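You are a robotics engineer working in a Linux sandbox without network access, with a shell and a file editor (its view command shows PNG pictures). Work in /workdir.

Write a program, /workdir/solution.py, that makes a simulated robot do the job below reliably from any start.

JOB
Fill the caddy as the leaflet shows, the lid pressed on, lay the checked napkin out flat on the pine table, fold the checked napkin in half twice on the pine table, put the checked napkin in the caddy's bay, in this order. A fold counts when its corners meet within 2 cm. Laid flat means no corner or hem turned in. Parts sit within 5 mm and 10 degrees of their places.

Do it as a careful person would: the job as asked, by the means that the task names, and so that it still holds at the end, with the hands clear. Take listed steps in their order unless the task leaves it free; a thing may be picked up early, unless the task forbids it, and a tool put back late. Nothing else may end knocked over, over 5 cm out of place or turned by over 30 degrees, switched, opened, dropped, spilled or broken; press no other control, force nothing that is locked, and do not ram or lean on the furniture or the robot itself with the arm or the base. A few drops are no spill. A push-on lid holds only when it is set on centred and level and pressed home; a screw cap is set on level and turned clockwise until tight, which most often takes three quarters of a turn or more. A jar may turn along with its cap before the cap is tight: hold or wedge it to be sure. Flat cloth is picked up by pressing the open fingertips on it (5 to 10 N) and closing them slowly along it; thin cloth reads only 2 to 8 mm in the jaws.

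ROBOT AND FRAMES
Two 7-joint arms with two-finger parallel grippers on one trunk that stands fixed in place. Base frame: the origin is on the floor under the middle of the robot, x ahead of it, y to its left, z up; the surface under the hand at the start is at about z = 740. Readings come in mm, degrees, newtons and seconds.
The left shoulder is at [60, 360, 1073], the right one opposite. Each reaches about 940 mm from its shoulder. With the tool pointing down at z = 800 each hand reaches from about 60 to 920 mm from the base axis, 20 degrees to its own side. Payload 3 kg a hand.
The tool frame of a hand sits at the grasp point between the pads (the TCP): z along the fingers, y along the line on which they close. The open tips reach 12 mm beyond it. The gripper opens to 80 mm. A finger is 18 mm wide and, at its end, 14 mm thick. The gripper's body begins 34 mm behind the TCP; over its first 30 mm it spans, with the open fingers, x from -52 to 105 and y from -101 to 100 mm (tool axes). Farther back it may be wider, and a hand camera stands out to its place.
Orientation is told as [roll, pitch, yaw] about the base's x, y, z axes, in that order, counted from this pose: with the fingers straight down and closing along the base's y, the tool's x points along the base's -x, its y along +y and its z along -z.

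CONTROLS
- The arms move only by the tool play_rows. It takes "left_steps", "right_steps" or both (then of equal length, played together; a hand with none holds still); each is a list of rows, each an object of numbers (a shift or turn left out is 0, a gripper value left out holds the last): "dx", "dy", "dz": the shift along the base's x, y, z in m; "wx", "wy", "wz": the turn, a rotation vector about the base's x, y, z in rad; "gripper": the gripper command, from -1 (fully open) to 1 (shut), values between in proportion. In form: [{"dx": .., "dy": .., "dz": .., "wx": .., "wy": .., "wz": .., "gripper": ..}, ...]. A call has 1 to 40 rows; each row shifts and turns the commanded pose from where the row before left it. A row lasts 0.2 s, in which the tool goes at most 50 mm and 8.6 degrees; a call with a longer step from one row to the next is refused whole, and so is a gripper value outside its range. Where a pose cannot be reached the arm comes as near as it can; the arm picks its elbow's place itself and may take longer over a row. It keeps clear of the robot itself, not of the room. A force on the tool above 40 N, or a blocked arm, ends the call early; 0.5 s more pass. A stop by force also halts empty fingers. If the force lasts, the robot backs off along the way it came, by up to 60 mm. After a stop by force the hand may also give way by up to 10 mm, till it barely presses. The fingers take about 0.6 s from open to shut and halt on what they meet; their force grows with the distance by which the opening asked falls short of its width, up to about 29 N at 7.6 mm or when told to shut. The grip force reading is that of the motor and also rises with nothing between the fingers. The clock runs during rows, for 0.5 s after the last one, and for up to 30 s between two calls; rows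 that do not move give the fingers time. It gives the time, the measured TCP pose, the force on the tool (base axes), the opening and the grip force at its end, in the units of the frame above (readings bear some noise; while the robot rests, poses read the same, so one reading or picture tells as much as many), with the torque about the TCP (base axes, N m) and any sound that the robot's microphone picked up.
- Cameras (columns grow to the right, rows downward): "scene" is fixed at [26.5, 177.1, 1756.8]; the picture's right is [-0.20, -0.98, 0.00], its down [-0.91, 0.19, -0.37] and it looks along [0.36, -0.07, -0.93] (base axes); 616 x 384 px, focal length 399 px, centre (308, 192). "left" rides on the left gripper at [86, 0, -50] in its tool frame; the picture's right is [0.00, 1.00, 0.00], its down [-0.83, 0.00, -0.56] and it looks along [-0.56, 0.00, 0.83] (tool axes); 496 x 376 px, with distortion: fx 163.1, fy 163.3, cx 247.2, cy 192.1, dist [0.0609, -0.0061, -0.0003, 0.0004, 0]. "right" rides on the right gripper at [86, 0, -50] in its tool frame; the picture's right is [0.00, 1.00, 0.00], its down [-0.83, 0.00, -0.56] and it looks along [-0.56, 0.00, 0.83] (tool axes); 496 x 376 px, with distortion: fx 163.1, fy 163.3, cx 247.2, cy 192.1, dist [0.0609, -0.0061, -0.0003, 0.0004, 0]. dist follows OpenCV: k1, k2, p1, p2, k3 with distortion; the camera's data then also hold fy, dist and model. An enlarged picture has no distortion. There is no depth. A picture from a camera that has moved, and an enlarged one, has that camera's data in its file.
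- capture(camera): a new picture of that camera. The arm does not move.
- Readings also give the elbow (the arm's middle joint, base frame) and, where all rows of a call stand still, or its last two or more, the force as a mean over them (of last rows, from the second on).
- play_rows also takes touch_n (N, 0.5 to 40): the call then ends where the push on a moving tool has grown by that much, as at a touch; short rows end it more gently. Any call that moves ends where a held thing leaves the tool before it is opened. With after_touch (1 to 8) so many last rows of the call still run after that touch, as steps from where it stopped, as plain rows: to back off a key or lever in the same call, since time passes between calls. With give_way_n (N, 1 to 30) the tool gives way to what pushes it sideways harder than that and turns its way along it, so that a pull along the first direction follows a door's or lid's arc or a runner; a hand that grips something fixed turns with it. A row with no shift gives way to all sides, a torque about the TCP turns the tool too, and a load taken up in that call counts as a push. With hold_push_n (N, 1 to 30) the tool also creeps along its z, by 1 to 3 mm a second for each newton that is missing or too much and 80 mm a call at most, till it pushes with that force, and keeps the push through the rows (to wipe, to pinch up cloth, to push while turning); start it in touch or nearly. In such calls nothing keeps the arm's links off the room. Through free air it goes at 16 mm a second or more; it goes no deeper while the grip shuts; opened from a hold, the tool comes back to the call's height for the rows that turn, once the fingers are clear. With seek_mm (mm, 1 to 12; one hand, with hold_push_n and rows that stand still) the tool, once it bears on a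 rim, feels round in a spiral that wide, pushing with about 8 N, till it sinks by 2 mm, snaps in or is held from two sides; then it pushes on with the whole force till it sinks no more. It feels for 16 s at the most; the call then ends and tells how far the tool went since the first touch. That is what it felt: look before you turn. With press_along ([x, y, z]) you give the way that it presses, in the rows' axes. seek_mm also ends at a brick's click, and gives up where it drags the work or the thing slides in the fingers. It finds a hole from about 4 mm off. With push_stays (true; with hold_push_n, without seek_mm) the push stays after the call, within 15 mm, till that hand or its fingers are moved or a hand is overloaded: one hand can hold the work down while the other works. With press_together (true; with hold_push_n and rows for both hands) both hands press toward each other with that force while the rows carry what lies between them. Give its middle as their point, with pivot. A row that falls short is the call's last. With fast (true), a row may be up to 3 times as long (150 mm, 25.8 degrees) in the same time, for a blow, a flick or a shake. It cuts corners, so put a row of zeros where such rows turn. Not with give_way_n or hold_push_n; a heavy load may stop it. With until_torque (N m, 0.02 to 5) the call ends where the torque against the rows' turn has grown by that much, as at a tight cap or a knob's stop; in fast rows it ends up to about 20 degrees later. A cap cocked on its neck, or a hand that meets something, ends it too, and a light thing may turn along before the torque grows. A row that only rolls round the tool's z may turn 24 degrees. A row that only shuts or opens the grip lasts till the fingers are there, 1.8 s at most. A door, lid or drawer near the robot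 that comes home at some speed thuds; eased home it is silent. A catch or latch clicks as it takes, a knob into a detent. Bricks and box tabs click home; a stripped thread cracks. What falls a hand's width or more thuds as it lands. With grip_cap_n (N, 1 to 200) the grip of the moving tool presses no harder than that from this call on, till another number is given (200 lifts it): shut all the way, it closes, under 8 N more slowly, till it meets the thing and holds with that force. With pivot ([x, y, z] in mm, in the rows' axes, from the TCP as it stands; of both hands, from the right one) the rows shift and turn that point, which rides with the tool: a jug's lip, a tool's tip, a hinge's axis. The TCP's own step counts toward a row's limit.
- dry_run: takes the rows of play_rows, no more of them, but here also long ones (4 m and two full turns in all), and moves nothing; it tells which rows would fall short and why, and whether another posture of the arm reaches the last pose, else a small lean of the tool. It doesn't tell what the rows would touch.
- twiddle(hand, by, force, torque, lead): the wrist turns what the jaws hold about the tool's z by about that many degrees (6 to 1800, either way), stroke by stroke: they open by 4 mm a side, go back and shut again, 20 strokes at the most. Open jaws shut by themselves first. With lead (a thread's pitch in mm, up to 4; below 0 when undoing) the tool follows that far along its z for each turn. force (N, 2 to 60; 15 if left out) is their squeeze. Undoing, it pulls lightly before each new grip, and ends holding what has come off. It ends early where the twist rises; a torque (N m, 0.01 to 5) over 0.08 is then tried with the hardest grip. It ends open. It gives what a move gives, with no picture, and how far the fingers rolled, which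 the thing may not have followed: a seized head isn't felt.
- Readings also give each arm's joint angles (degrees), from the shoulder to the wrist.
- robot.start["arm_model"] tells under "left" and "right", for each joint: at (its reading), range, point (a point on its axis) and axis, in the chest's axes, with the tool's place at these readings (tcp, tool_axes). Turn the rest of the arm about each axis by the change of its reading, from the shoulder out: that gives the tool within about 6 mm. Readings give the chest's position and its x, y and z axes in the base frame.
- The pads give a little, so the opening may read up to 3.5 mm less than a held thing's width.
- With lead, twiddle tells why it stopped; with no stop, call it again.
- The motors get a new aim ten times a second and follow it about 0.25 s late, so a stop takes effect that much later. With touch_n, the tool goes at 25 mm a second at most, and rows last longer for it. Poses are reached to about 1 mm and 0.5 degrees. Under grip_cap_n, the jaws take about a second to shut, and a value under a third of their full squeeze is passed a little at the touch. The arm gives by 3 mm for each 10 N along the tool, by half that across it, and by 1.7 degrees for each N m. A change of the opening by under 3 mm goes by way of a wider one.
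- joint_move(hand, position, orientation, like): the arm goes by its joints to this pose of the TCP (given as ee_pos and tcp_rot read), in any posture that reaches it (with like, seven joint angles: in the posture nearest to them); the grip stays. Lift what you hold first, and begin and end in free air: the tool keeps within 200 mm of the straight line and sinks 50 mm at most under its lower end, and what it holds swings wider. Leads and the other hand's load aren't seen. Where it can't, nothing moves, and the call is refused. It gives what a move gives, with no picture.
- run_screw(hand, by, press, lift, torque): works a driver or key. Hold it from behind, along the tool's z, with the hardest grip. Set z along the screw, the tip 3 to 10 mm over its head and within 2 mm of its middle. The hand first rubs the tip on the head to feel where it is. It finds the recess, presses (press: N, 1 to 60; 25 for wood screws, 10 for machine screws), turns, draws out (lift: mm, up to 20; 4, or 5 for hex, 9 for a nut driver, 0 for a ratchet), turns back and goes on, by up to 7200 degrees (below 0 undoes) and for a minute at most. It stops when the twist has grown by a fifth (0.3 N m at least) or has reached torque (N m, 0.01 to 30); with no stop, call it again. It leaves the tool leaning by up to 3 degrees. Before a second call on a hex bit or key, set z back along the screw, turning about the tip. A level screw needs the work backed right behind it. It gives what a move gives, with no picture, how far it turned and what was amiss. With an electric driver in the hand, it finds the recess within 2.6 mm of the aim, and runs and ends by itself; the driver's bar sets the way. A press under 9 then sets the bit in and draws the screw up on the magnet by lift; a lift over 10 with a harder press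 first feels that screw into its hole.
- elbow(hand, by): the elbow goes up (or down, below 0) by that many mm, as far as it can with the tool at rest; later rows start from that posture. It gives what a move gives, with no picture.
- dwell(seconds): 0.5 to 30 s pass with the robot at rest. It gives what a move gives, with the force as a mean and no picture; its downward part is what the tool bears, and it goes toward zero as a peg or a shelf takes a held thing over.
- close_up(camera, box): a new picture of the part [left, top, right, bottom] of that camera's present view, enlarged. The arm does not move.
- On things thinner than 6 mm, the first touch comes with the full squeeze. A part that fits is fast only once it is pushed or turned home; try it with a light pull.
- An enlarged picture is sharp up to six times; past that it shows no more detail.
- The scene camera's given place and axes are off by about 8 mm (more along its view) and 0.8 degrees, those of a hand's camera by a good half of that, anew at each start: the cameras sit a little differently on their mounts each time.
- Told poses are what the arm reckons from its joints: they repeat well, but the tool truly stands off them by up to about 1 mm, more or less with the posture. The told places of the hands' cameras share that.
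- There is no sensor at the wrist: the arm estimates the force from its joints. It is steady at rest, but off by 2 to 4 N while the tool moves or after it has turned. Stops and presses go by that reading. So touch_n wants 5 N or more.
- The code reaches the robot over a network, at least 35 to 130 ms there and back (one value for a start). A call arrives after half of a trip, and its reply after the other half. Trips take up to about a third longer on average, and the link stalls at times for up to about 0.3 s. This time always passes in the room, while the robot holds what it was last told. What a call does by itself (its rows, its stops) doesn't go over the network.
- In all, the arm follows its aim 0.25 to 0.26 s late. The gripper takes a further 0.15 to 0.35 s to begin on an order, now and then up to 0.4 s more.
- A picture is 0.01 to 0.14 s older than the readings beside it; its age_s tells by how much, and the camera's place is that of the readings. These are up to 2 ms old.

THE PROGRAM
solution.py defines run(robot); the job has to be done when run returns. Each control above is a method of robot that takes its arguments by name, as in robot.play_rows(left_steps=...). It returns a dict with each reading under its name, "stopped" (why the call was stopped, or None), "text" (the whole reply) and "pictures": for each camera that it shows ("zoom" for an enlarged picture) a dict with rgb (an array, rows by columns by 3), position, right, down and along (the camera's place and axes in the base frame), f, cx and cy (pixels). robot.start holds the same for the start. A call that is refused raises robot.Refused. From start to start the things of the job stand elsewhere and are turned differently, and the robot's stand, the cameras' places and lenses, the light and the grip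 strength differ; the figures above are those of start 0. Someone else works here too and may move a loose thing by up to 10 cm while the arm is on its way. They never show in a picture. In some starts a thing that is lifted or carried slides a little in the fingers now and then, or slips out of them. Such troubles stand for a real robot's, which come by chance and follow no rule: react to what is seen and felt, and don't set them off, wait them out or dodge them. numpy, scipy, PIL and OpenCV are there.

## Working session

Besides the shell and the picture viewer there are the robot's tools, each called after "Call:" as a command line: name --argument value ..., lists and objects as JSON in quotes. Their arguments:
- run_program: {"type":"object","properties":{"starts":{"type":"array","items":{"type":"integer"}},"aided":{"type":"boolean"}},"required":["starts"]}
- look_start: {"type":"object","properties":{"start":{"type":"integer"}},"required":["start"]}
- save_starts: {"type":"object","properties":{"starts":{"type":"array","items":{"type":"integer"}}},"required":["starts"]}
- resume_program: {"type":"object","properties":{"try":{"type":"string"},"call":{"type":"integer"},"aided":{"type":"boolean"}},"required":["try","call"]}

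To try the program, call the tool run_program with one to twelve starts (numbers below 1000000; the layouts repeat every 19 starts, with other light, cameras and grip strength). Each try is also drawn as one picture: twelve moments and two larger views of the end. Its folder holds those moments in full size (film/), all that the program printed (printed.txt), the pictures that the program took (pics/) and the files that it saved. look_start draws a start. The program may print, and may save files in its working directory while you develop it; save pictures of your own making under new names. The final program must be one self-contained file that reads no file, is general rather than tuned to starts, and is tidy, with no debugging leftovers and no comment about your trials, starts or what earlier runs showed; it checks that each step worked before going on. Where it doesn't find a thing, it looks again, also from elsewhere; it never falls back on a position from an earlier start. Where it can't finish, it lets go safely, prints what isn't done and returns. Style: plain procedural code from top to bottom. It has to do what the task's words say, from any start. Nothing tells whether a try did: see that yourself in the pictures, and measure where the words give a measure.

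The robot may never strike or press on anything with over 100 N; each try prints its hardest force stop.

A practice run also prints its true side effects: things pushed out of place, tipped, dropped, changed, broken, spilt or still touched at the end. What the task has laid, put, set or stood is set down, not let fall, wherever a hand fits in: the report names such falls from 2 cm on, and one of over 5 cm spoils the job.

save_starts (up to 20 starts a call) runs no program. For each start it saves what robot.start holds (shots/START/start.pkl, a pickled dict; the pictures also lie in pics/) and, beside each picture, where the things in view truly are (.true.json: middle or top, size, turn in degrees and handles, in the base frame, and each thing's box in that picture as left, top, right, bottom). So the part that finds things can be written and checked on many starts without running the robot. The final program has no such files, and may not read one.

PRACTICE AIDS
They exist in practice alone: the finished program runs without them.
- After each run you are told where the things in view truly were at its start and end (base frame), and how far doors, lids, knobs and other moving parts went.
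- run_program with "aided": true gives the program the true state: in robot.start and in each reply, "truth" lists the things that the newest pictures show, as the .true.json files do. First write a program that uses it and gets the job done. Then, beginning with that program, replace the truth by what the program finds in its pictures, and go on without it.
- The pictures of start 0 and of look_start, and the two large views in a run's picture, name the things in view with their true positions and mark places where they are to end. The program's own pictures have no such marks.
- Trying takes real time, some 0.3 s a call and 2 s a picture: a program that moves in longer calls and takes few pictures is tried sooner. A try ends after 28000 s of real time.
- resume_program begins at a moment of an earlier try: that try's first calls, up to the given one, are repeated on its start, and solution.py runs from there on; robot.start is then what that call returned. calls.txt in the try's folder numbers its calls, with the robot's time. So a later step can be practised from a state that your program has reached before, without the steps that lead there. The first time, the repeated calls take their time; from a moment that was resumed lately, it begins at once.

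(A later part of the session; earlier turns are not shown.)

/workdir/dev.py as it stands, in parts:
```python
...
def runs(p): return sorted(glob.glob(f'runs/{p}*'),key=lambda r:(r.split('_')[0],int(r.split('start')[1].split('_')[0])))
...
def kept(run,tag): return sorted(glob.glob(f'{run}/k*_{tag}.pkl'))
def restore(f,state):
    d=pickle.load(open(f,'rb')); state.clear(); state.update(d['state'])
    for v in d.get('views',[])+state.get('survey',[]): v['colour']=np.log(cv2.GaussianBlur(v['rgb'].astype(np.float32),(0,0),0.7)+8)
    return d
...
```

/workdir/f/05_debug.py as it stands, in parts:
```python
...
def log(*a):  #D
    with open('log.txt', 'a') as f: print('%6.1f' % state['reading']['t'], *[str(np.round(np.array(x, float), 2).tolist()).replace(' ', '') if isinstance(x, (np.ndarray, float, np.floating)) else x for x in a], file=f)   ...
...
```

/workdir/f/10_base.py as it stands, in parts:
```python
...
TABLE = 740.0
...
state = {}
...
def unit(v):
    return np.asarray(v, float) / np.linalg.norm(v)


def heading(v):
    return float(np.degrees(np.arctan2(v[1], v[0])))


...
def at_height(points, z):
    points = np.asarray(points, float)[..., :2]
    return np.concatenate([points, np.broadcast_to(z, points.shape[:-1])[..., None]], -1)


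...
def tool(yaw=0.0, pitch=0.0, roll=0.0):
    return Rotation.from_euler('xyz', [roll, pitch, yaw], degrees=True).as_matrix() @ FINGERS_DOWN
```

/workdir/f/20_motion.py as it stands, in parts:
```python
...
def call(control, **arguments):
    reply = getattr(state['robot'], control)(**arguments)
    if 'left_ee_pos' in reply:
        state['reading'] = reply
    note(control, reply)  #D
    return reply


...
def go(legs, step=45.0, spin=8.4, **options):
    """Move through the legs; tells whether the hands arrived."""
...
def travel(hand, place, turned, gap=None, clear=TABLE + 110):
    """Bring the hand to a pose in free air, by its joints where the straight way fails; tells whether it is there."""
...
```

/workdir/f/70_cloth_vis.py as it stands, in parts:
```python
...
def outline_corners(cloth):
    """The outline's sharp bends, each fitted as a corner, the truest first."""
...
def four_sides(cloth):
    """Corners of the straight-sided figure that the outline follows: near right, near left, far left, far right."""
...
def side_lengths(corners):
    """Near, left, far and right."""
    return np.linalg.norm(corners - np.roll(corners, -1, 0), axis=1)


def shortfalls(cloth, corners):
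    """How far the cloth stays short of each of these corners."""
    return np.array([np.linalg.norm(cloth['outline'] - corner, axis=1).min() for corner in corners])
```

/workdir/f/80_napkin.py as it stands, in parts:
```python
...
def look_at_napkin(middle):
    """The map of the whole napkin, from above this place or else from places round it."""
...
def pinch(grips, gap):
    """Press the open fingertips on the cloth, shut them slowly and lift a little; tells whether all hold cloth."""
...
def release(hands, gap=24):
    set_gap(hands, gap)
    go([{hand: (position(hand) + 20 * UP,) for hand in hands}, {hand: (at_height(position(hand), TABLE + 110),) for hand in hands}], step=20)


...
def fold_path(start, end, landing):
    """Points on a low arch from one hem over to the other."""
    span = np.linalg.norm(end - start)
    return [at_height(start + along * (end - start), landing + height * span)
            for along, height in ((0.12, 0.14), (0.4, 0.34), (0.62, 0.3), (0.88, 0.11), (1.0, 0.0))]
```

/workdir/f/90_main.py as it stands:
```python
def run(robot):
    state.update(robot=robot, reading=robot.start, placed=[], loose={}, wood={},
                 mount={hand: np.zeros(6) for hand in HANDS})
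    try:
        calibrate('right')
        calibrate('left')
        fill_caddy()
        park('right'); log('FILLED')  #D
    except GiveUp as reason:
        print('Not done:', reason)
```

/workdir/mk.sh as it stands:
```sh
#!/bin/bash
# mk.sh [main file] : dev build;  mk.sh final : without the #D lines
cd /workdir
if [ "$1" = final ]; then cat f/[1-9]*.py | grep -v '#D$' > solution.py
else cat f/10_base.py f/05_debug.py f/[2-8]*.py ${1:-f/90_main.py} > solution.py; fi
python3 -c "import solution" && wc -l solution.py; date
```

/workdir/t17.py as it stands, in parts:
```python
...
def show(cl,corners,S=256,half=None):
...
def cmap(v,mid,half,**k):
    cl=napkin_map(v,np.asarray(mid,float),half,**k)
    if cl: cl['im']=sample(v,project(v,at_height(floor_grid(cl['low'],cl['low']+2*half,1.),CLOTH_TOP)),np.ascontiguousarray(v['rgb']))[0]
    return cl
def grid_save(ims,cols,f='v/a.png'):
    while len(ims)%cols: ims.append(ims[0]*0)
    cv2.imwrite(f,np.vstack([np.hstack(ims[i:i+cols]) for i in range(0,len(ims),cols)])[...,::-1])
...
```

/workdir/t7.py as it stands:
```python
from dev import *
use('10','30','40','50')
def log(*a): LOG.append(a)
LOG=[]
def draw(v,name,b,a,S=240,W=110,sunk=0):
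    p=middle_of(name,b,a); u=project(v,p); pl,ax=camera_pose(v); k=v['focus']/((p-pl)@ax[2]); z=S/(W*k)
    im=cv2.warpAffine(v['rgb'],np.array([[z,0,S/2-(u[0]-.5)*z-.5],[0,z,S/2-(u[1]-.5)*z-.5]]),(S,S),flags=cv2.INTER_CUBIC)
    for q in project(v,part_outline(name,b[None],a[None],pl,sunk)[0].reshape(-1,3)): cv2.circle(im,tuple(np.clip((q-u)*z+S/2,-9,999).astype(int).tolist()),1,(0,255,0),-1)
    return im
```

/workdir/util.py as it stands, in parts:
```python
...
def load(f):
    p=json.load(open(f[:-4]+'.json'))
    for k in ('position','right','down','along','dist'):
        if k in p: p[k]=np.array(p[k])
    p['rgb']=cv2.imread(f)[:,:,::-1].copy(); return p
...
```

Call:
run_program --starts '[19,20,21,22,23,25,29,31,32]' --aided true

```text
start 19: the program ran to its end; ended at 233 s after 205 calls; force stops 0; side effects: none; picture: runs/014_start19/film.png
truly, at the start (base frame, mm): supper caddy middle [495.0, -41.0, 755.0], turned -90.0 degrees; chili shaker middle [261.0, 58.0, 772.0], turned -145.0 degrees; salt shaker middle [364.0, 163.0, 772.0], turned 178.0 degrees; pepper shaker middle [347.0, 3.0, 784.0], turned -169.0 degrees; butter pot middle [286.0, 191.0, 761.0], turned -9.0 degrees; butter pot lid middle [310.0, -243.0, 753.0], turned 76.0 degrees; checked napkin middle [447.0, 365.0, 754.0], its own corners [[479.0, 393.0, 741.0], [528.0, 325.0, 746.0], [481.0, 238.0, 741.0], [339.0, 461.0, 741.0]], 33% lying open; pine table top [645.0, 250.0, 740.0], turned 90.0 degrees; caddy's bay top [495.0, -5.0, 746.0], turned 90.0 degrees; shaker board middle [320.0, -35.0, 746.0], turned -90.0 degrees
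truly, at the end (base frame, mm): supper caddy middle [495.0, -41.0, 755.0], turned -90.0 degrees; chili shaker middle [472.0, -152.0, 778.0], turned -175.0 degrees; salt shaker middle [573.0, -152.0, 778.0], turned 138.0 degrees; pepper shaker middle [523.0, -151.0, 778.0], turned 161.0 degrees; butter pot middle [419.0, -152.0, 767.0], turned -29.0 degrees; butter pot lid middle [419.0, -152.0, 795.0], turned 77.0 degrees; checked napkin middle [444.0, 357.0, 753.0], its own corners [[479.0, 393.0, 741.0], [528.0, 324.0, 746.0], [446.0, 182.0, 741.0], [334.0, 455.0, 741.0]], 40% lying open; pine table top [645.0, 250.0, 740.0], turned 90.0 degrees; caddy's bay top [495.0, -5.0, 746.0], turned 90.0 degrees; caddy leaflet middle [846.0, 238.0, 873.0], turned -90.0 degrees

start 20: the program ran to its end; ended at 455 s after 293 calls; force stops 0; side effects: none; picture: runs/014_start20/film.png
truly, at the start (base frame, mm): supper caddy middle [545.0, -141.0, 755.0], turned -90.0 degrees; chili shaker middle [321.0, 58.0, 772.0], turned 103.0 degrees; salt shaker middle [382.0, -105.0, 784.0], turned 91.0 degrees; pepper shaker middle [314.0, -112.0, 772.0], turned -141.0 degrees; butter pot middle [313.0, -287.0, 766.0], turned 72.0 degrees; butter pot lid middle [403.0, -339.0, 753.0], turned -16.0 degrees; checked napkin middle [534.0, 210.0, 755.0], its own corners [[571.0, 241.0, 741.0], [617.0, 161.0, 756.0], [542.0, 89.0, 741.0], [450.0, 322.0, 741.0]], 33% lying open; pine table top [695.0, 150.0, 740.0], turned 90.0 degrees; caddy's bay top [545.0, -105.0, 746.0], turned 90.0 degrees
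truly, at the end (base frame, mm): supper caddy middle [545.0, -140.0, 755.0], turned -90.0 degrees; chili shaker middle [524.0, -252.0, 778.0], turned 53.0 degrees; salt shaker middle [623.0, -251.0, 778.0], turned 75.0 degrees; pepper shaker middle [574.0, -251.0, 778.0], turned -108.0 degrees; butter pot middle [471.0, -251.0, 767.0], turned -49.0 degrees; butter pot lid middle [471.0, -251.0, 795.0], turned -6.0 degrees; checked napkin middle [605.0, 351.0, 745.0], its own corners [[668.0, 403.0, 741.0], [660.0, 378.0, 751.0], [660.0, 440.0, 741.0], [664.0, 403.0, 744.0]], 26% lying open; pine table top [695.0, 150.0, 740.0], turned 90.0 degrees; caddy's bay top [545.0, -104.0, 746.0], turned 90.0 degrees; caddy leaflet middle [917.0, 128.0, 873.0], turned -91.0 degrees

start 21: the program ran to its end; ended at 297 s after 224 calls; force stops 0; side effects: none; picture: runs/014_start21/film.png
truly, at the start (base frame, mm): supper caddy middle [595.0, -91.0, 755.0], turned -90.0 degrees; chili shaker middle [404.0, 106.0, 772.0], turned -128.0 degrees; salt shaker middle [391.0, -84.0, 784.0], turned -106.0 degrees; pepper shaker middle [396.0, 16.0, 784.0], turned 89.0 degrees; butter pot middle [401.0, -182.0, 773.0], turned -91.0 degrees; butter pot lid middle [376.0, -304.0, 760.0], turned -53.0 degrees; checked napkin middle [495.0, 226.0, 755.0], its own corners [[524.0, 254.0, 740.0], [596.0, 212.0, 752.0], [490.0, 101.0, 741.0], [365.0, 300.0, 742.0]], 38% lying open; pine table top [745.0, 200.0, 740.0], turned 90.0 degrees; caddy's bay top [595.0, -55.0, 746.0], turned 90.0 degrees; shaker board middle [402.0, -122.0, 746.0], turned -91.0 degrees
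truly, at the end (base frame, mm): supper caddy middle [595.0, -91.0, 755.0], turned -90.0 degrees; chili shaker middle [572.0, -202.0, 778.0], turned -158.0 degrees; salt shaker middle [674.0, -203.0, 778.0], turned -145.0 degrees; pepper shaker middle [623.0, -203.0, 778.0], turned 59.0 degrees; butter pot middle [520.0, -200.0, 767.0], turned -71.0 degrees; butter pot lid middle [520.0, -200.0, 795.0], turned -44.0 degrees; checked napkin middle [495.0, 226.0, 755.0], its own corners [[524.0, 254.0, 740.0], [596.0, 212.0, 752.0], [490.0, 101.0, 741.0], [365.0, 300.0, 742.0]], 38% lying open; pine table top [745.0, 200.0, 740.0], turned 90.0 degrees; caddy's bay top [595.0, -55.0, 746.0], turned 90.0 degrees

start 22: the program ran to its end; ended at 243 s after 173 calls; force stops 1, the hardest at 40 N; side effects: none; picture: runs/014_start22/film.png
truly, at the start (base frame, mm): supper caddy middle [495.0, -141.0, 755.0], turned -90.0 degrees; chili shaker middle [322.0, 65.0, 772.0], turned -96.0 degrees; salt shaker middle [391.0, 62.0, 772.0], turned 69.0 degrees; pepper shaker middle [338.0, -220.0, 784.0], turned -128.0 degrees; butter pot middle [319.0, -25.0, 773.0], turned -136.0 degrees; butter pot lid middle [260.0, -232.0, 760.0], turned 118.0 degrees; checked napkin middle [430.0, 166.0, 754.0], its own corners [[460.0, 203.0, 741.0], [522.0, 127.0, 752.0], [435.0, 25.0, 743.0], [324.0, 224.0, 741.0]], 35% lying open; pine table top [645.0, 150.0, 740.0], turned 90.0 degrees; caddy's bay top [495.0, -105.0, 746.0], turned 90.0 degrees; shaker board middle [320.0, -144.0, 746.0], turned -94.0 degrees
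truly, at the end (base frame, mm): supper caddy middle [495.0, -141.0, 755.0], turned -90.0 degrees; chili shaker middle [473.0, -252.0, 778.0], turned -145.0 degrees; salt shaker middle [575.0, -251.0, 778.0], turned 49.0 degrees; pepper shaker middle [523.0, -251.0, 778.0], turned -148.0 degrees; butter pot middle [421.0, -254.0, 767.0], turned -130.0 degrees; butter pot lid middle [421.0, -254.0, 795.0], turned -159.0 degrees; checked napkin middle [466.0, 263.0, 749.0], its own corners [[410.0, 356.0, 742.0], [620.0, 249.0, 746.0], [364.0, 73.0, 741.0], [527.0, 290.0, 741.0]], 43% lying open; pine table top [645.0, 150.0, 740.0], turned 90.0 degrees; caddy's bay top [495.0, -105.0, 746.0], turned 90.0 degrees; caddy leaflet middle [890.0, 123.0, 873.0], turned -86.0 degrees

start 23: the program ran to its end; ended at 316 s after 195 calls; force stops 0; side effects: none; picture: runs/014_start23/film.png
truly, at the start (base frame, mm): supper caddy middle [544.0, -106.0, 755.0], turned -87.0 degrees; chili shaker middle [367.0, 45.0, 784.0], turned -90.0 degrees; salt shaker middle [376.0, -69.0, 784.0], turned 171.0 degrees; pepper shaker middle [312.0, 57.0, 772.0], turned -54.0 degrees; butter pot middle [427.0, 111.0, 761.0], turned -26.0 degrees; butter pot lid middle [351.0, -190.0, 765.0], turned -166.0 degrees; checked napkin middle [549.0, 302.0, 755.0], its own corners [[588.0, 322.0, 741.0], [623.0, 239.0, 742.0], [554.0, 177.0, 742.0], [468.0, 418.0, 741.0]], 36% lying open; pine table top [695.0, 200.0, 740.0], turned 90.0 degrees; caddy's bay top [542.0, -70.0, 746.0], turned 93.0 degrees; shaker board middle [367.0, -87.0, 746.0], turned -90.0 degrees
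truly, at the end (base frame, mm): supper caddy middle [544.0, -106.0, 755.0], turned -87.0 degrees; chili shaker middle [527.0, -217.0, 778.0], turned -120.0 degrees; salt shaker middle [629.0, -212.0, 778.0], turned 141.0 degrees; pepper shaker middle [577.0, -215.0, 778.0], turned -74.0 degrees; butter pot middle [474.0, -220.0, 767.0], turned -19.0 degrees; butter pot lid middle [474.0, -220.0, 795.0], turned -173.0 degrees; checked napkin middle [548.0, -22.0, 755.0], its own corners [[581.0, 145.0, 741.0], [542.0, 7.0, 752.0], [580.0, -95.0, 773.0], [636.0, 77.0, 741.0]], 40% lying open; pine table top [695.0, 200.0, 740.0], turned 90.0 degrees; caddy's bay top [542.0, -70.0, 746.0], turned 93.0 degrees; shaker board middle [367.0, -87.0, 746.0], turned -90.0 degrees; caddy leaflet middle [908.0, 187.0, 873.0], turned -87.0 degrees

start 25: the program ran to its end; ended at 339 s after 205 calls; force stops 0; side effects: none; picture: runs/014_start25/film.png
truly, at the start (base frame, mm): supper caddy middle [548.0, -150.0, 755.0], turned -93.0 degrees; chili shaker middle [305.0, 29.0, 772.0], turned -173.0 degrees; salt shaker middle [362.0, -202.0, 784.0], turned -150.0 degrees; pepper shaker middle [432.0, -343.0, 772.0], turned 155.0 degrees; butter pot middle [365.0, -359.0, 761.0], turned -88.0 degrees; butter pot lid middle [345.0, -131.0, 765.0], turned -79.0 degrees; checked napkin middle [552.0, 226.0, 757.0], its own corners [[584.0, 255.0, 741.0], [640.0, 205.0, 759.0], [558.0, 131.0, 741.0], [460.0, 323.0, 744.0]], 32% lying open; pine table top [695.0, 150.0, 740.0], turned 90.0 degrees; caddy's bay top [549.0, -114.0, 746.0], turned 87.0 degrees; shaker board middle [353.0, -150.0, 746.0], turned -92.0 degrees; caddy leaflet middle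 [899.0, 111.0, 873.0], turned -108.0 degrees
truly, at the end (base frame, mm): supper caddy middle [548.0, -150.0, 755.0], turned -93.0 degrees; chili shaker middle [519.0, -259.0, 778.0], turned 136.0 degrees; salt shaker middle [620.0, -265.0, 778.0], turned 170.0 degrees; pepper shaker middle [569.0, -262.0, 778.0], turned 164.0 degrees; butter pot middle [467.0, -256.0, 767.0], turned 43.0 degrees; butter pot lid middle [467.0, -256.0, 795.0], turned -108.0 degrees; checked napkin middle [552.0, -84.0, 755.0], its own corners [[547.0, -95.0, 750.0], [611.0, 33.0, 741.0], [663.0, -56.0, 777.0], [567.0, -50.0, 748.0]], 30% lying open; pine table top [695.0, 150.0, 740.0], turned 90.0 degrees; caddy's bay top [549.0, -114.0, 746.0], turned 87.0 degrees; shaker board middle [353.0, -150.0, 746.0], turned -92.0 degrees; caddy leaflet middle [899.0, 111.0, 873.0], turned -108.0 degrees

start 29: the program ran to its end; ended at 244 s after 168 calls; force stops 0; side effects: none; picture: runs/014_start29/film.png
truly, at the start (base frame, mm): supper caddy middle [543.0, -201.0, 755.0], turned -88.0 degrees; chili shaker middle [422.0, 23.0, 772.0], turned -87.0 degrees; salt shaker middle [366.0, 25.0, 756.0], turned -178.0 degrees; pepper shaker middle [311.0, -310.0, 772.0], turned -152.0 degrees; butter pot middle [369.0, -399.0, 761.0], turned 124.0 degrees; butter pot lid middle [340.0, -207.0, 765.0], turned -13.0 degrees; checked napkin middle [534.0, 144.0, 756.0], its own corners [[560.0, 173.0, 740.0], [602.0, 145.0, 759.0], [515.0, 39.0, 741.0], [441.0, 237.0, 741.0]], 33% lying open; pine table top [695.0, 100.0, 740.0], turned 90.0 degrees; caddy's bay top [542.0, -165.0, 746.0], turned 92.0 degrees; shaker board middle [370.0, -185.0, 746.0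], turned -90.0 degrees; caddy leaflet middle [866.0, 28.0, 873.0], turned -111.0 degrees
truly, at the end (base frame, mm): supper caddy middle [543.0, -201.0, 755.0], turned -88.0 degrees; chili shaker middle [460.0, -1.0, 756.0], turned -122.0 degrees; salt shaker middle [374.0, -13.0, 764.0], turned 149.0 degrees; pepper shaker middle [311.0, -310.0, 772.0], turned -152.0 degrees; butter pot middle [369.0, -399.0, 761.0], turned 124.0 degrees; butter pot lid middle [542.0, -154.0, 759.0], turned -22.0 degrees; checked napkin middle [534.0, 144.0, 756.0], its own corners [[560.0, 173.0, 740.0], [602.0, 145.0, 759.0], [515.0, 39.0, 741.0], [441.0, 237.0, 741.0]], 33% lying open; pine table top [695.0, 100.0, 740.0], turned 90.0 degrees; caddy's bay top [542.0, -165.0, 746.0], turned 92.0 degrees; shaker board middle [370.0, -185.0, 746.0], turned -90.0 degrees; caddy leaflet middle [866.0, 28.0, 873.0], turned -111.0 degrees
CRASH

start 31: the program ran to its end; ended at 294 s after 219 calls; force stops 0; side effects: napkin on the floor; picture: runs/014_start31/film.png
truly, at the start (base frame, mm): supper caddy middle [595.0, -41.0, 755.0], turned -89.0 degrees; chili shaker middle [451.0, 182.0, 772.0], turned 135.0 degrees; salt shaker middle [417.0, -239.0, 772.0], turned 16.0 degrees; pepper shaker middle [367.0, 113.0, 772.0], turned -115.0 degrees; butter pot middle [399.0, -27.0, 773.0], turned 13.0 degrees; butter pot lid middle [432.0, -105.0, 765.0], turned 83.0 degrees; checked napkin middle [608.0, 323.0, 755.0], its own corners [[644.0, 355.0, 741.0], [705.0, 296.0, 762.0], [588.0, 259.0, 741.0], [535.0, 434.0, 742.0]], 32% lying open; pine table top [745.0, 250.0, 740.0], turned 90.0 degrees; caddy's bay top [595.0, -5.0, 746.0], turned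 91.0 degrees; shaker board middle [424.0, -21.0, 746.0], turned -89.0 degrees
truly, at the end (base frame, mm): supper caddy middle [595.0, -41.0, 755.0], turned -89.0 degrees; chili shaker middle [574.0, -152.0, 778.0], turned 102.0 degrees; salt shaker middle [675.0, -150.0, 778.0], turned 16.0 degrees; pepper shaker middle [624.0, -151.0, 778.0], turned -155.0 degrees; butter pot middle [523.0, -152.0, 767.0], turned -7.0 degrees; butter pot lid middle [523.0, -152.0, 795.0], turned 73.0 degrees; checked napkin middle [344.0, 663.0, 15.0], its own corners [[326.0, 555.0, 1.0], [302.0, 829.0, 1.0], [286.0, 737.0, 1.0], [324.0, 475.0, 2.0]], 29% lying open; pine table top [745.0, 250.0, 740.0], turned 90.0 degrees; caddy's bay top [595.0, -5.0, 746.0], turned 91.0 degrees; shaker board middle [424.0, -21.0, 746.0], turned -89.0 degrees
CRASH

start 32: the program ran to its end; ended at 239 s after 192 calls; force stops 4, the hardest at 40 N; side effects: none; picture: runs/014_start32/film.png
truly, at the start (base frame, mm): supper caddy middle [495.0, 9.0, 755.0], turned -90.0 degrees; chili shaker middle [433.0, 187.0, 772.0], turned 98.0 degrees; salt shaker middle [323.0, 85.0, 784.0], turned -177.0 degrees; pepper shaker middle [363.0, 211.0, 772.0], turned 119.0 degrees; butter pot middle [305.0, -19.0, 773.0], turned -62.0 degrees; butter pot lid middle [277.0, -109.0, 765.0], turned 144.0 degrees; checked napkin middle [402.0, 388.0, 757.0], its own corners [[442.0, 426.0, 741.0], [490.0, 354.0, 761.0], [413.0, 295.0, 741.0], [307.0, 490.0, 741.0]], 33% lying open; pine table top [645.0, 300.0, 740.0], turned 90.0 degrees; caddy's bay top [495.0, 45.0, 746.0], turned 90.0 degrees; shaker board middle [314.0, -15.0, 746.0], turned -92.0 degrees; caddy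 leaflet middle [824.0, 239.0, 873.0], turned -74.0 degrees
truly, at the end (base frame, mm): supper caddy middle [495.0, 9.0, 755.0], turned -90.0 degrees; chili shaker middle [472.0, -101.0, 778.0], turned 48.0 degrees; salt shaker middle [575.0, -102.0, 778.0], turned 153.0 degrees; pepper shaker middle [523.0, -103.0, 778.0], turned 109.0 degrees; butter pot middle [420.0, -101.0, 767.0], turned -62.0 degrees; butter pot lid middle [420.0, -101.0, 795.0], turned 135.0 degrees; checked napkin middle [371.0, 343.0, 753.0], its own corners [[449.0, 354.0, 741.0], [414.0, 230.0, 745.0], [308.0, 268.0, 742.0], [310.0, 534.0, 741.0]], 53% lying open; pine table top [645.0, 300.0, 740.0], turned 90.0 degrees; caddy's bay top [495.0, 45.0, 746.0], turned 90.0 degrees
```

```bash
cd /workdir; cat > cl.sh <<'E'
#!/bin/bash
# cl.sh run : cloth log without plain moves
sed -n '/FILLED/,$p' runs/$1/log.txt | grep -v "  dry" | awk -v all=${ALL:-0} '!/ #[0-9]+ /|| all==1 || /row [0-9]|reach/' | sed 's/ \+/ /g; s/\.0\b//g; s/{.stops so far[^}]*}//; s/\([0-9]\)\.[0-9]\+\([],]\)/\1\2/g' | cut -c1-${W:-190}
E
chmod +x cl.sh; for s in 19 21 22 32; do echo == $s; ./cl.sh 014_start$s | head -34; done
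```

```text
== 19
 177.5 FILLED 0 {'across': 0, 'bite': 16, 'spin': 0}
 177.5 work [336,174]
 182.1 TRUE look [[479,393,741],[528,325,746],[481,238,741],[339,461,741]] 0.33 787
 182.1 corner [336,465] -59.2 0.94 [1,0]
 182.1 corner [480,240] 116.14 0.93 [0,0]
 182.1 corner [381,270] 40.38 0.51 [1,0]
 182.1 corner [484,468] -86.64 0.43 [0,1]
 192.4 TRUE look [[479,393,741],[528,324,746],[444,183,741],[335,456,741]] 0.4 786
 192.4 corner [332,460] -56.46 0.94 [1,0]
 192.4 corner [444,186] 110.79 0.92 [0,0]
 192.4 corner [486,465] -86.2 0.49 [0,0]
 192.4 corner [548,351] 176.69 0.54 [1,1]
 202.3 TRUE look [[479,393,741],[528,324,746],[446,183,741],[334,456,741]] 0.4 787
 202.3 corner [331,459] -55.7 0.94 [1,0]
 202.3 corner [446,184] 109.73 0.93 [0,0]
 202.3 corner [485,465] -83.74 0.5 [0,0]
 202.3 corner [548,353] 177.95 0.49 [1,1]
 212.3 TRUE look [[479,393,741],[528,324,746],[446,183,741],[334,456,741]] 0.4 787
 212.3 corner [331,459] -56.03 0.94 [1,0]
 212.3 corner [446,185] 109.8 0.93 [0,0]
 212.3 corner [485,465] -83.71 0.49 [0,0]
 212.3 corner [548,353] 177.38 0.52 [1,1]
 222.2 TRUE look [[478,393,741],[528,324,746],[446,182,741],[334,455,741]] 0.4 787
 222.2 corner [331,459] -55.9 0.94 [1,0]
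 222.2 corner [446,184] 109.27 0.93 [0,0]
 222.2 corner [485,465] -83.89 0.49 [0,0]
 232.2 TRUE look [[479,393,741],[528,324,746],[446,182,741],[334,455,741]] 0.4 787
 232.2 QUAD spread [[305,333],[330,445],[573,439],[435,165]] [114,243,307,213] [18,2,41,22] 41
== 21
 202.3 FILLED 2 {'across': 1, 'bite': 20, 'spin': 0}
 202.3 work [386,124]
 207.4 TRUE look [[524,254,740],[596,212,752],[490,101,741],[365,300,742]] 0.38 790
 207.4 corner [361,302] -46.08 0.94 [1,0]
 207.4 corner [499,69] 106.58 0.78 [0,0]
 207.4 corner [600,208] 176.92 0.7 [1,0]
 207.4 corner [534,333] -93.11 0.55 [0,1]
 211.1 hover left [2,-2] 0.93
 215.6 hover right [5,16] 0.42
 225.2 TRUE look [[524,254,740],[596,212,752],[490,101,741],[365,300,742]] 0.38 790
 225.2 corner [362,302] -45.93 0.94 [1,0]
 225.2 corner [502,72] 108.27 0.84 [0,0]
 225.2 corner [601,209] 171.9 0.72 [1,0]
 225.2 corner [534,334] -84.17 0.56 [0,0]
 229 hover left [2,-1] 0.93
 233.4 hover right [0,12] 0.4
 243.8 TRUE look [[524,254,740],[596,212,752],[490,101,741],[365,300,742]] 0.38 790
 243.8 corner [362,302] -46.41 0.94 [1,0]
 243.8 corner [502,72] 108.09 0.84 [0,0]
 243.8 corner [601,209] 172.24 0.72 [1,0]
 243.8 corner [533,334] -83.66 0.56 [0,0]
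 247.3 hover left [1,-1] 0.93
 251.6 hover right [1,13] 0.43
 261.6 TRUE look [[524,254,740],[596,212,752],[490,101,741],[365,300,742]] 0.38 790
 261.6 corner [362,302] -46.25 0.94 [1,0]
 261.6 corner [503,73] 108.62 0.82 [0,0]
 261.6 corner [601,209] 171.76 0.7 [1,0]
 261.6 corner [533,334] -83.54 0.55 [0,0]
 266 hover left [1,-1] 0.93
 270.5 hover right [1,13] 0.43
 279 TRUE look [[524,254,740],[596,212,752],[490,101,741],[365,300,742]] 0.38 790
 279 corner [362,302] -46.33 0.94 [1,0]
 279 corner [503,72] 108.15 0.8 [0,0]
 279 corner [601,209] 172.18 0.7 [1,0]
== 22
 189.6 FILLED 3 {'across': 0, 'bite': 16, 'spin': 0}
 189.6 work [361,74]
 192.6 TRUE look [[460,203,741],[522,127,751],[451,16,741],[324,224,741]] 0.37 793
 192.6 corner [451,16] 113.71 0.89 [0,0]
 192.6 corner [451,270] -68.95 0.88 [1,1]
 192.6 corner [523,123] 172.73 0.8 [0,1]
 192.6 corner [300,231] -36.91 0.68 [1,0]
 203.2 TRUE look [[403,242,741],[508,163,741],[476,69,741],[282,215,741]] 0.39 788
 203.2 corner [476,69] 140.14 0.94 [0,0]
 203.2 corner [508,163] 161.17 0.94 [0,1]
 203.2 corner [387,311] -59.92 0.84 [1,1]
 203.2 corner [253,205] -15.12 0.5 [1,0]
 208.1 hover left [3,-2] 0.93
 212.9 hover right [0,-1] 0.93
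 217.8 #162 L[395,296,754][0,0,-67] F[0,-3,-0] g16.8 R[465,77,752][0,0,140] F[2,0,-2] g17 row 4 (right hand): force passed its limit at 40 N (the readings are from after the stop) 
 220.6 pinch [2, 1]
 227.4 half 157.6
 242.8 TRUE look [[410,356,742],[620,249,746],[364,73,741],[527,290,741]] 0.43 771
 242.8 QUAD spread [[424,90],[395,435],[575,341],[596,195]] [346,203,147,201] [1,25,24,22] 45
== 32
 176 FILLED 13 {'across': 0, 'bite': 24, 'spin': 0}
 176 work [307,224]
 180.5 TRUE look [[442,426,741],[490,354,761],[413,295,741],[307,490,741]] 0.33 793
 180.5 corner [306,493] -63.51 0.94 [1,0]
 180.5 corner [418,265] 101.8 0.55 [1,0]
 180.5 corner [494,352] 149.89 0.46 [1,0]
 190.1 #144 L[315,473,754][-0,-0,23] F[-0,-1,0] g0 row 3 (left hand): force passed its limit at 40 N (the readings are from after the stop) 
 193.8 TRUE look [[442,426,741],[490,354,761],[413,295,741],[308,492,741]] 0.33 793
 193.8 corner [306,494] -64.34 0.94 [1,0]
 193.8 corner [497,352] 150.8 0.61 [1,0]
 205.3 TRUE look [[448,356,741],[411,229,745],[355,251,740],[309,494,741]] 0.43 787
 205.3 corner [308,496] -68.03 0.94 [1,0]
 205.3 corner [413,228] 161.5 0.5 [1,0]
 213.1 #164 L[314,514,753][0,-0,24] F[-0,-1,1] g0 row 4 (left hand): force passed its limit at 40 N (the readings are from after the stop) 
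 216.4 TRUE look [[449,354,741],[413,229,745],[311,266,742],[308,531,741]] 0.52 789
 216.4 corner [307,534] -71.09 0.94 [1,0]
 216.4 corner [376,215] 66.81 0.53 [1,1]
 216.4 corner [293,213] 64.19 0.45 [0,0]
 216.4 corner [434,252] 153.52 0.38 [1,0]
 223.1 #175 L[314,513,754][0,-0,31] F[-0,0,0] g0 row 3 (left hand): force passed its limit at 40 N (the readings are from after the stop) 
 226.3 TRUE look [[449,354,741],[413,229,745],[311,266,742],[309,532,741]] 0.52 789
 226.3 corner [308,534] -71.73 0.94 [1,0]
 226.3 corner [298,212] 68.22 0.51 [0,0]
 226.3 corner [377,214] 69.89 0.53 [1,1]
 233.1 #186 L[316,516,753][0,-0,31] F[0,-0,0] g0 row 2 (left hand): force passed its limit at 40 N (the readings are from after the stop) 
 236.7 not whole [358,363]
 238.2 TRUE look [[449,354,741],[414,230,745],[308,268,742],[310,534,741]] 0.53 789
 238.2 QUAD spread [[220,286],[301,560],[536,363],[383,208]] [286,306,218,180] [9,28,27,11] 56
```

```bash
cd /workdir; cat > looks.py <<'E'
import sys; sys.path.insert(0,'/workdir')
from t17 import *
# looks.py cols size half run[:slice]...   maps of the kept looks
cols,S,half=map(int,sys.argv[1:4]); ims=[]
for a in sys.argv[4:]:
  pre,_,sl=a.partition('@')
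  for run in runs(pre):
    fs=sorted(kept(run,'look')+kept(run,'bay'),key=lambda f:int(os.path.basename(f)[1:].split('_')[0]))
    for i,f in list(enumerate(fs))[eval('np.s_[%s]'%(sl or ':'))]:
        d=restore(f,state); v=d['views'][0]; bay='bay' in f
        cl=cmap(v,d['middle'],half,in_bay=bay)
        if cl is None: im=cv2.resize(v['rgb'],(S,S))
        else: im=show(cl,[] if bay else [c for c in outline_corners(cl) if c['score']>.5],S=S)
        cv2.putText(im,'%d/%d'%(num(run),i),(3,18),0,.6,(255,255,0),2); ims.append(im)
grid_save(ims,cols)
E
python3 looks.py 6 260 210 014_start20 014_start23 014_start25 014_start22 014_start31
```

```text
(no output)
```

View /workdir/v/a.png

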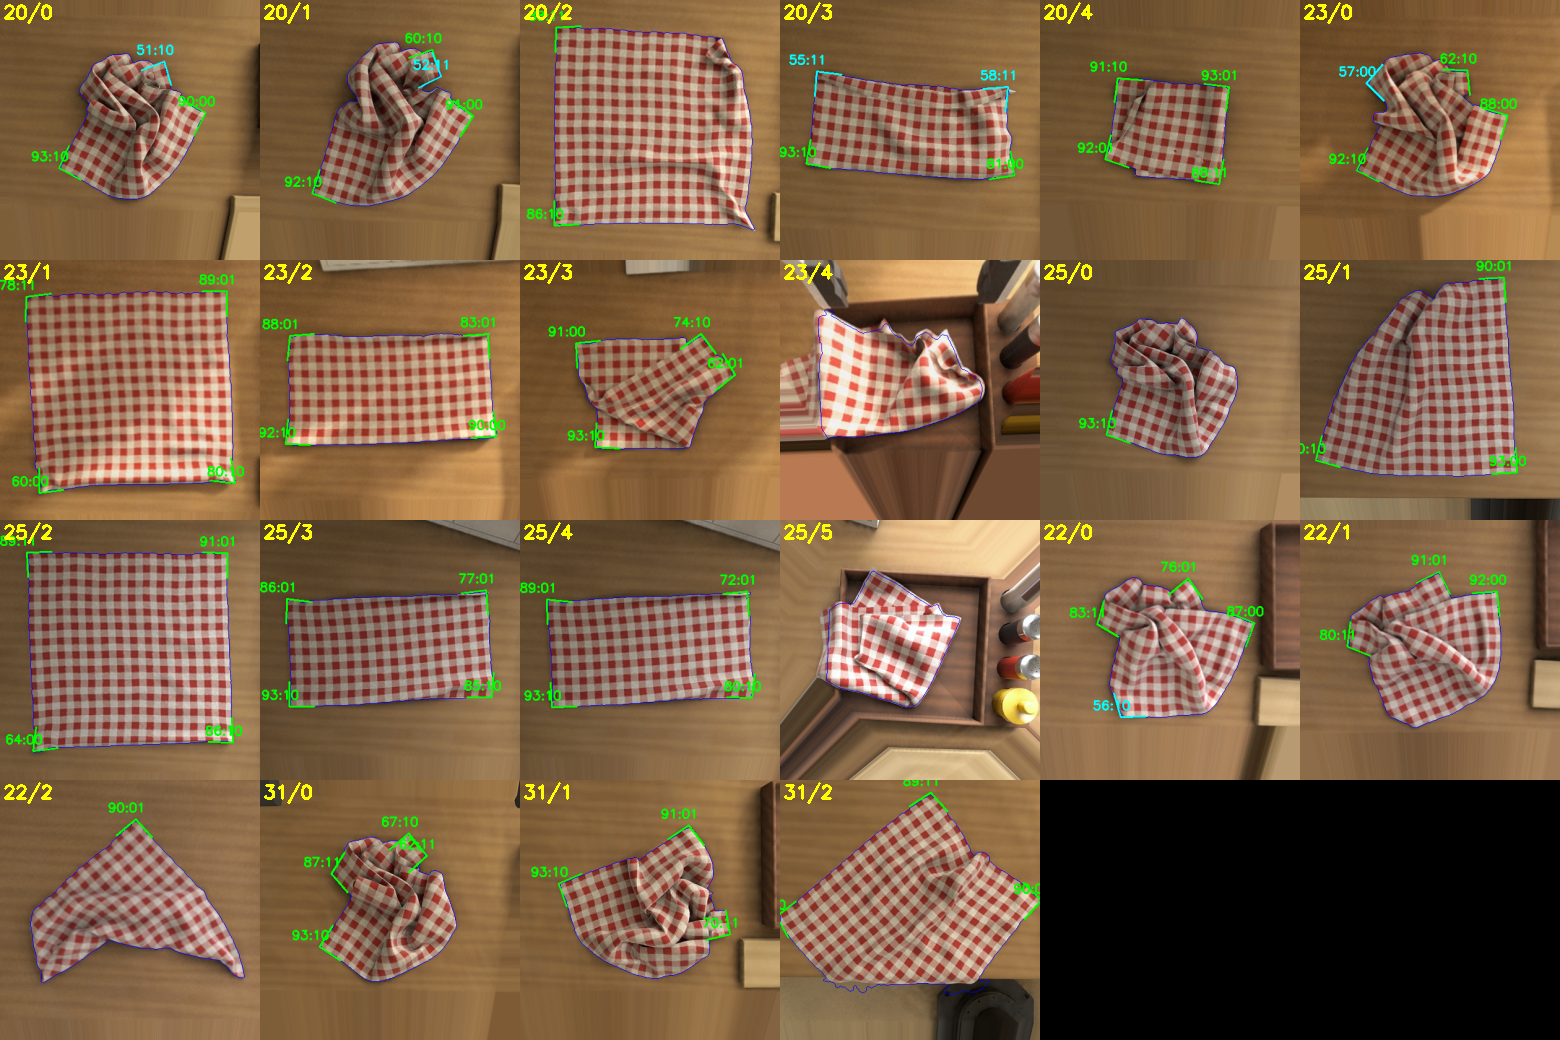

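```bash
cd /workdir; for s in 20 23 25 31; do echo == $s; ./cl.sh 014_start$s | grep -v "corner \[" | head -34; done; ALL=1 ./cl.sh 014_start32 | sed -n 8,16p
```

```text
== 20
 329.1 FILLED 1 {'across': 0, 'bite': 24, 'spin': 0}
 329.1 work [361,76]
 334.6 TRUE look [[571,241,741],[617,161,756],[542,89,741],[450,322,741]] 0.33 790
 345.6 TRUE look [[571,241,741],[617,160,755],[518,90,741],[390,346,741]] 0.4 794
 349.8 hover left [-1,-2] 0.93
 354.8 hover right [4,0] 0.94
 364.1 pinch [1, 2]
 370.3 #255 L[592,385,1094][18,-17,-48] F[1,-3,-0] g1.4 R[591,88,1094][-17,-17,48] F[-0,3,1] g2.1 row 10 (right hand): force changed by as much as was asked {'stopped in row 10 (right hand)'
 370.3 half 147.25
 385.4 TRUE look [[666,396,750],[619,160,763],[355,82,759],[352,395,744]] 0.89 763
 385.4 QUAD spread [[356,78],[356,398],[676,398],[654,93]] [320,320,306,298] [2,1,7,32] 93
 406.2 pinch [2, 2]
 421.5 TRUE look [[672,402,741],[635,163,752],[650,88,762],[669,400,743]] 0.44 762
 421.5 QUAD fold1 [[504,81],[530,413],[678,399],[649,94]] [333,148,306,145] [12,3,0,5] 46
 431.7 pinch [2]
 441.2 TRUE look [[666,391,741],[658,362,751],[655,425,741],[662,391,744]] 0.26 766
 441.2 QUAD fold2 [[513,260],[529,444],[682,424],[667,247]] [185,154,178,154] [1,20,2,2] 27
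 451.6 pinch [0]
== 23
 188.6 FILLED 4 {'across': 0, 'bite': 24, 'spin': 0}
 188.6 work [357,109]
 194.2 TRUE look [[588,322,741],[623,239,742],[554,177,742],[468,418,741]] 0.36 794
 199.2 hover left [1,-0] 0.94
 204.1 hover right [1,-0] 0.93
 211.7 pinch [1, 1]
 217.8 #153 L[588,420,1095][17,-17,-48] F[0,-4,-1] g1.8 R[586,117,1095][-18,-17,48] F[0,3,0] g1.8 row 12 (left hand): force changed by as much as was asked {'stopped in row 12 (left hand)': 
 217.8 half 150.3
 233.2 TRUE look [[667,447,741],[674,125,741],[361,117,743],[351,429,746]] 0.94 753
 233.2 QUAD spread [[367,113],[357,432],[668,452],[674,128]] [319,312,324,307] [1,3,7,0] 97
 253.4 pinch [2, 1]
 268.5 TRUE look [[667,448,741],[665,128,741],[695,129,754],[697,450,741]] 0.53 754
 268.5 QUAD fold1 [[531,120],[518,452],[698,452],[698,132]] [333,180,320,167] [2,3,4,1] 55
 278.1 pinch [2]
 287.6 TRUE look [[666,439,741],[704,272,741],[692,474,743],[696,443,741]] 0.33 768
 287.6 QUAD fold2 [[521,310],[521,433],[696,486],[699,200]] [123,183,286,209] [0,0,11,50] 34
 302.3 pinch [2]
 309.7 #190 L[553,-78,965][0,-0,2] F[-1,-1,0] g2 {'left hand out of reach, approached as far as the arm can': 'row 34 (row 34: joint 1 at its end (1 is at the shoulder); short by 4 mm and 0 
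 310.7 #191 L[554,-78,956][0,-0,3] F[-1,-2,1] g2 {'left hand out of reach, approached as far as the arm can': 'row 1 (row 1: joint 1 at its end (1 is at the shoulder); short by 6 mm and 0 de
 315.7 #194 L[555,-77,854][0,0,1] F[-1,-1,1] g80 {'left hand out of reach, approached as far as the arm can': 'row 1 (row 1: joint 1 at its end (1 is at the shoulder); short by 14 mm and 6 d
 315.7 TRUE bay [[581,145,741],[542,7,752],[580,-95,773],[636,77,741]] 0.4 782
== 25
 184.9 FILLED 6 {'across': 0, 'bite': 16, 'spin': 0}
 184.9 work [362,66]
 190.2 TRUE look [[584,255,741],[640,205,759],[558,131,741],[460,323,744]] 0.32 793
 204.3 TRUE look [[572,297,741],[655,175,741],[339,151,741],[361,474,744]] 0.72 781
 208.5 hover left [0,-1] 0.92
 213 hover right [1,-1] 0.93
 232.8 pinch [1, 1]
 240.7 #164 L[592,382,1094][18,-17,-47] F[0,-5,-0] g1.9 R[591,70,1095][-18,-17,47] F[0,3,-0] g1.9 row 12 (left hand): force changed by as much as was asked {'stopped in row 12 (left hand)': 
 240.7 half 154.35
 256.7 TRUE look [[668,399,751],[677,79,741],[370,72,741],[354,389,750]] 0.96 754
 256.7 QUAD spread [[366,70],[354,390],[670,402],[668,80]] [321,316,322,302] [2,2,4,1] 97
 278.6 pinch [1, 1]
 293.7 TRUE look [[666,398,741],[668,77,741],[699,83,754],[692,403,743]] 0.52 757
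 293.7 QUAD fold1 [[533,72],[514,397],[687,404],[700,83]] [326,173,322,167] [3,1,1,1] 54
 307.7 #189 L[616,81,766][0,-0,2] F[1,1,-2] g0 row 2 (left hand): the held thing left the tool {'stopped in row 2 (left hand)': 'the held thing left the tool; the commanded pose is now the m
 307.7 pinch [0]
 312.6 TRUE look [[665,394,741],[667,72,741],[698,78,753],[692,399,743]] 0.53 756
 312.6 QUAD fold2 [[533,67],[514,390],[686,400],[700,78]] [323,173,322,167] [4,1,1,1] 54
 322.9 pinch [2]
 338.9 TRUE bay [[547,-95,750],[611,33,741],[663,-56,777],[567,-50,748]] 0.3 781
== 31
 236.8 FILLED 12 {'across': 0, 'bite': 16, 'spin': 0}
 236.8 work [377,175]
 242.7 TRUE look [[644,355,741],[705,296,762],[588,259,741],[535,434,742]] 0.32 792
 256.3 TRUE look [[621,238,741],[505,161,741],[447,224,741],[546,429,742]] 0.4 790
 269.4 not whole [459,369]
 271.1 TRUE look [[644,336,741],[474,157,741],[348,352,625],[445,585,742]] 0.75 771
 285.4 not whole None
 288.5 not whole None
 291.7 not whole None
 294 not whole None
 294 CRASH Traceback (most recent call last):
 File "solution.py", line 1306, in run
 try: experiment(robot)
 ~~~~~~~~~~^^^^^^^
 File "solution.py", line 1280, in experiment
 cloth = look_at_napkin(middle); middle = cloth['middle']
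 File "solution.py", line 1109, in look_at_napkin
 raise GiveUp('the napkin was not found')
<run_path>.GiveUp: the napkin was not found

 180.5 corner [494,352] 149.89 0.46 [1,0]
 186.7 #142 L[315,473,811][-0,0,24] F[0,-3,0] g0 
 188.4 #143 L[316,474,759][-0,-0,23] F[-0,-2,-1] g0 
 190.1 #144 L[315,473,754][-0,-0,23] F[-0,-1,0] g0 row 3 (left hand): force passed its limit at 40 N (the readings are from after the stop) 
 192 #145 L[316,472,848][-0,-0,23] F[-1,0,0] g0 
 193.8 #146 L[417,386,1039][0,14,0] F[-0,0,-0] g80 
 193.8 TRUE look [[442,426,741],[490,354,761],[413,295,741],[308,492,741]] 0.33 793
 193.8 corner [306,494] -64.34 0.94 [1,0]
 193.8 corner [497,352] 150.8 0.61 [1,0]
```

```bash
cd /workdir; for s in 20 23 25; do grep " pinch" runs/014_start$s/log.txt | tr '\n' ' '; echo; done; ALL=1 ./cl.sh 014_start25 | awk '$1>257' | head -32; grep -n "" runs/014_start25/calls.txt | sed -n '1,3p;245,262p' | cut -c1-100
```

```text
 364.1 pinch [1.8, 2.1]  406.2 pinch [2.1, 2.1]  431.7 pinch [2.4]  451.6 pinch [0.0] 
 211.7 pinch [1.8, 1.8]  253.4 pinch [2.0, 1.8]  278.1 pinch [2.0]  302.3 pinch [2.0] 
 232.8 pinch [1.9, 1.9]  278.6 pinch [1.9, 1.9]  307.7 pinch [0.0]  322.9 pinch [2.3] 
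 260.2 #172 L[356,378,819][-0,-0,-88] F[0,-0,1] g26.2 
 264.8 #173 R[370,80,818][0,0,91] F[0,0,-0] g25.8 
 268 #174 L[357,380,760][-0,-0,-88] F[-0,-1,2] g26.2 R[368,81,761][-0,-0,92] F[0,0,-0] g25.8 
 269.1 #175 L[357,379,752][0,-0,-88] F[-2,-1,7] g25.8 R[368,81,753][-0,-0,92] F[-0,0,2] g25.8 
 277.6 #176 L[357,379,753][0,0,-87] F[-0,-1,6] g1.9 R[369,81,753][-0,0,92] F[-0,-0,4] g1.9 
 278.6 #177 L[357,379,765][-0,0,-87] F[-0,-0,-0] g1.9 R[368,81,765][-0,0,92] F[0,0,-0] g1.9 
 278.6 pinch [1, 1]
 283.5 #178 L[667,390,765][22,-0,-88] F[-0,-2,-0] g1.9 R[664,91,765][-22,0,91] F[-1,0,-0] g2.3 
 284.9 #179 L[667,390,765][22,-0,-88] F[-1,-1,-0] g19.8 R[664,91,765][-22,0,91] F[-1,0,0] g20.1 
 286.4 #180 L[667,390,849][22,-0,-88] F[1,-3,-0] g19.8 R[665,91,850][-22,0,91] F[0,0,-1] g20.1 
 290.7 #181 R[399,-540,1050][0,-0,-10] F[0,2,0] g80.2 
 293.7 #182 L[637,226,1038][0,15,0] F[2,0,-1] g79.8 
 293.7 TRUE look [[666,398,741],[668,77,741],[699,83,754],[692,403,743]] 0.52 757
 293.7 QUAD fold1 [[533,72],[514,397],[687,404],[700,83]] [326,173,322,167] [3,1,1,1] 54
 296.1 #185 L[617,81,820][-0,0,2] F[1,1,-1] g31.5 
 297.5 #186 L[616,80,759][-0,-0,2] F[2,1,-0] g31.5 
 298.7 #187 L[616,80,753][-0,-0,2] F[1,-0,3] g31.5 
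 306.4 #188 L[617,80,754][0,-0,2] F[2,0,5] g7.6 
 307.7 #189 L[616,81,766][0,-0,2] F[1,1,-2] g0 row 2 (left hand): the held thing left the tool {'stopped in row 2 (left hand)': 'the held thing left the tool; the commanded pose is now the m
 307.7 pinch [0]
 309.1 #190 L[616,81,766][0,-0,2] F[1,0,-1] g23.9 
 310.7 #191 L[616,81,850][0,-0,2] F[1,0,-1] g23.9 
 312.6 #192 L[637,306,1038][-0,14,0] F[3,0,-0] g80.2 
 312.6 TRUE look [[665,394,741],[667,72,741],[698,78,753],[692,399,743]] 0.53 756
 312.6 QUAD fold2 [[533,67],[514,390],[686,400],[700,78]] [323,173,322,167] [4,1,1,1] 54
 314.9 #195 L[601,387,820][0,0,2] F[0,-0,1] g44.1 
 316.2 #196 L[599,387,759][-0,-0,2] F[2,0,-0] g44.1 
 317.4 #197 L[601,387,752][-0,-0,2] F[2,0,2] g44.1 
 322 #198 L[601,386,752][-0,-0,2] F[1,0,4] g2.3 
 322.9 #199 L[600,387,766][-0,-0,2] F[2,-0,-2] g2.3 
 322.9 pinch [2]
 331.5 #200 L[544,-190,905][0,0,-2] F[2,-0,0] g2.3 
1:1 2.7 s play_rows
2:2 4.6 s play_rows
3:3 4.7 s close_up
```

```bash
cd /workdir; sed -n '180,186p' runs/014_start25/calls.txt; ls runs/014_start25/*look*; cat > rs.py <<'E'
import pickle, os
def restore_state(robot, path):
    state.update(pickle.load(open(path, 'rb'))['state']); state.update(robot=robot, reading=robot.start)
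    for v in state.get('survey', []): v['colour'] = np.log(cv2.GaussianBlur(v['rgb'].astype(np.float32), (0, 0), 0.7) + 8)
def variant():
    for k in range(100):
        try: os.close(os.open('/workdir/cnt/%d' % k, os.O_CREAT | os.O_EXCL)); return k
        except FileExistsError: pass
def report(tag, cloth):
    q = four_sides(cloth); log('QUAD', tag, q.round(), side_lengths(q).round(), shortfalls(cloth, q).round(), round(cloth['area'] / 1024))
    return q
def run(robot):
    try: experiment(robot)
    except Exception:
        import traceback; log('CRASH', traceback.format_exc()); print('CRASH', traceback.format_exc()[-200:])
E
cat > x3.py <<'E'
def experiment(robot):
    restore_state(robot, '/workdir/runs/014_start25/' + LOOK)
    V = [dict(par=0, gap=44, inner=32, back=30), dict(par=0, gap=34, inner=44, back=40), dict(par=1, gap=40, inner=10, back=8)][variant()]
    log('FILLED', V)
    q = report('fold1', look_at_napkin(np.array([600., 235.])))
    a, b = (q[0] + q[3]) / 2, (q[1] + q[2]) / 2
    along = unit(b - a); gap = V['gap']
    p = a + (V['inner'] - (0 if V['par'] else gap / 2)) * along; R = tool(heading(along) - (180 if V['par'] else 90))
    travel('left', at_height(p, TABLE + 80), R, gap)
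    pinch({'left': (p, R)}, gap)
    path = fold_path(p, b - V['back'] * along, TABLE + 19)
    go([{'left': (path[0],)}], step=20); call('close_up', camera='left', box=[110, 110, 386, 320])
    go([{'left': (x,)} for x in path[1:3]], step=20); call('close_up', camera='left', box=[60, 60, 436, 345])
    go([{'left': (x,)} for x in path[3:]], step=20)
    release(['left'], 20)
    q = report('fold2', look_at_napkin(np.array([600., 315.])))
E
mkdir -p cnt; rm -f cnt/*; (echo "LOOK='$(basename $(ls runs/014_start25/*look* | sed -n 4p))'"; cat rs.py x3.py) > /tmp/main.py; head -1 /tmp/main.py; ./mk.sh /tmp/main.py
```

```text
180 286.4 s play_rows
181 290.7 s play_rows
182 293.7 s play_rows
183 293.7 s close_up
184 294.0 s close_up
185 296.1 s play_rows
186 297.5 s play_rows
runs/014_start25/k23_look.pkl
runs/014_start25/k27_look.pkl
runs/014_start25/k34_look.pkl
runs/014_start25/k35_look.pkl
runs/014_start25/k36_look.pkl
LOOK='k35_look.pkl'
1250 solution.py
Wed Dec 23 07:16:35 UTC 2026
```

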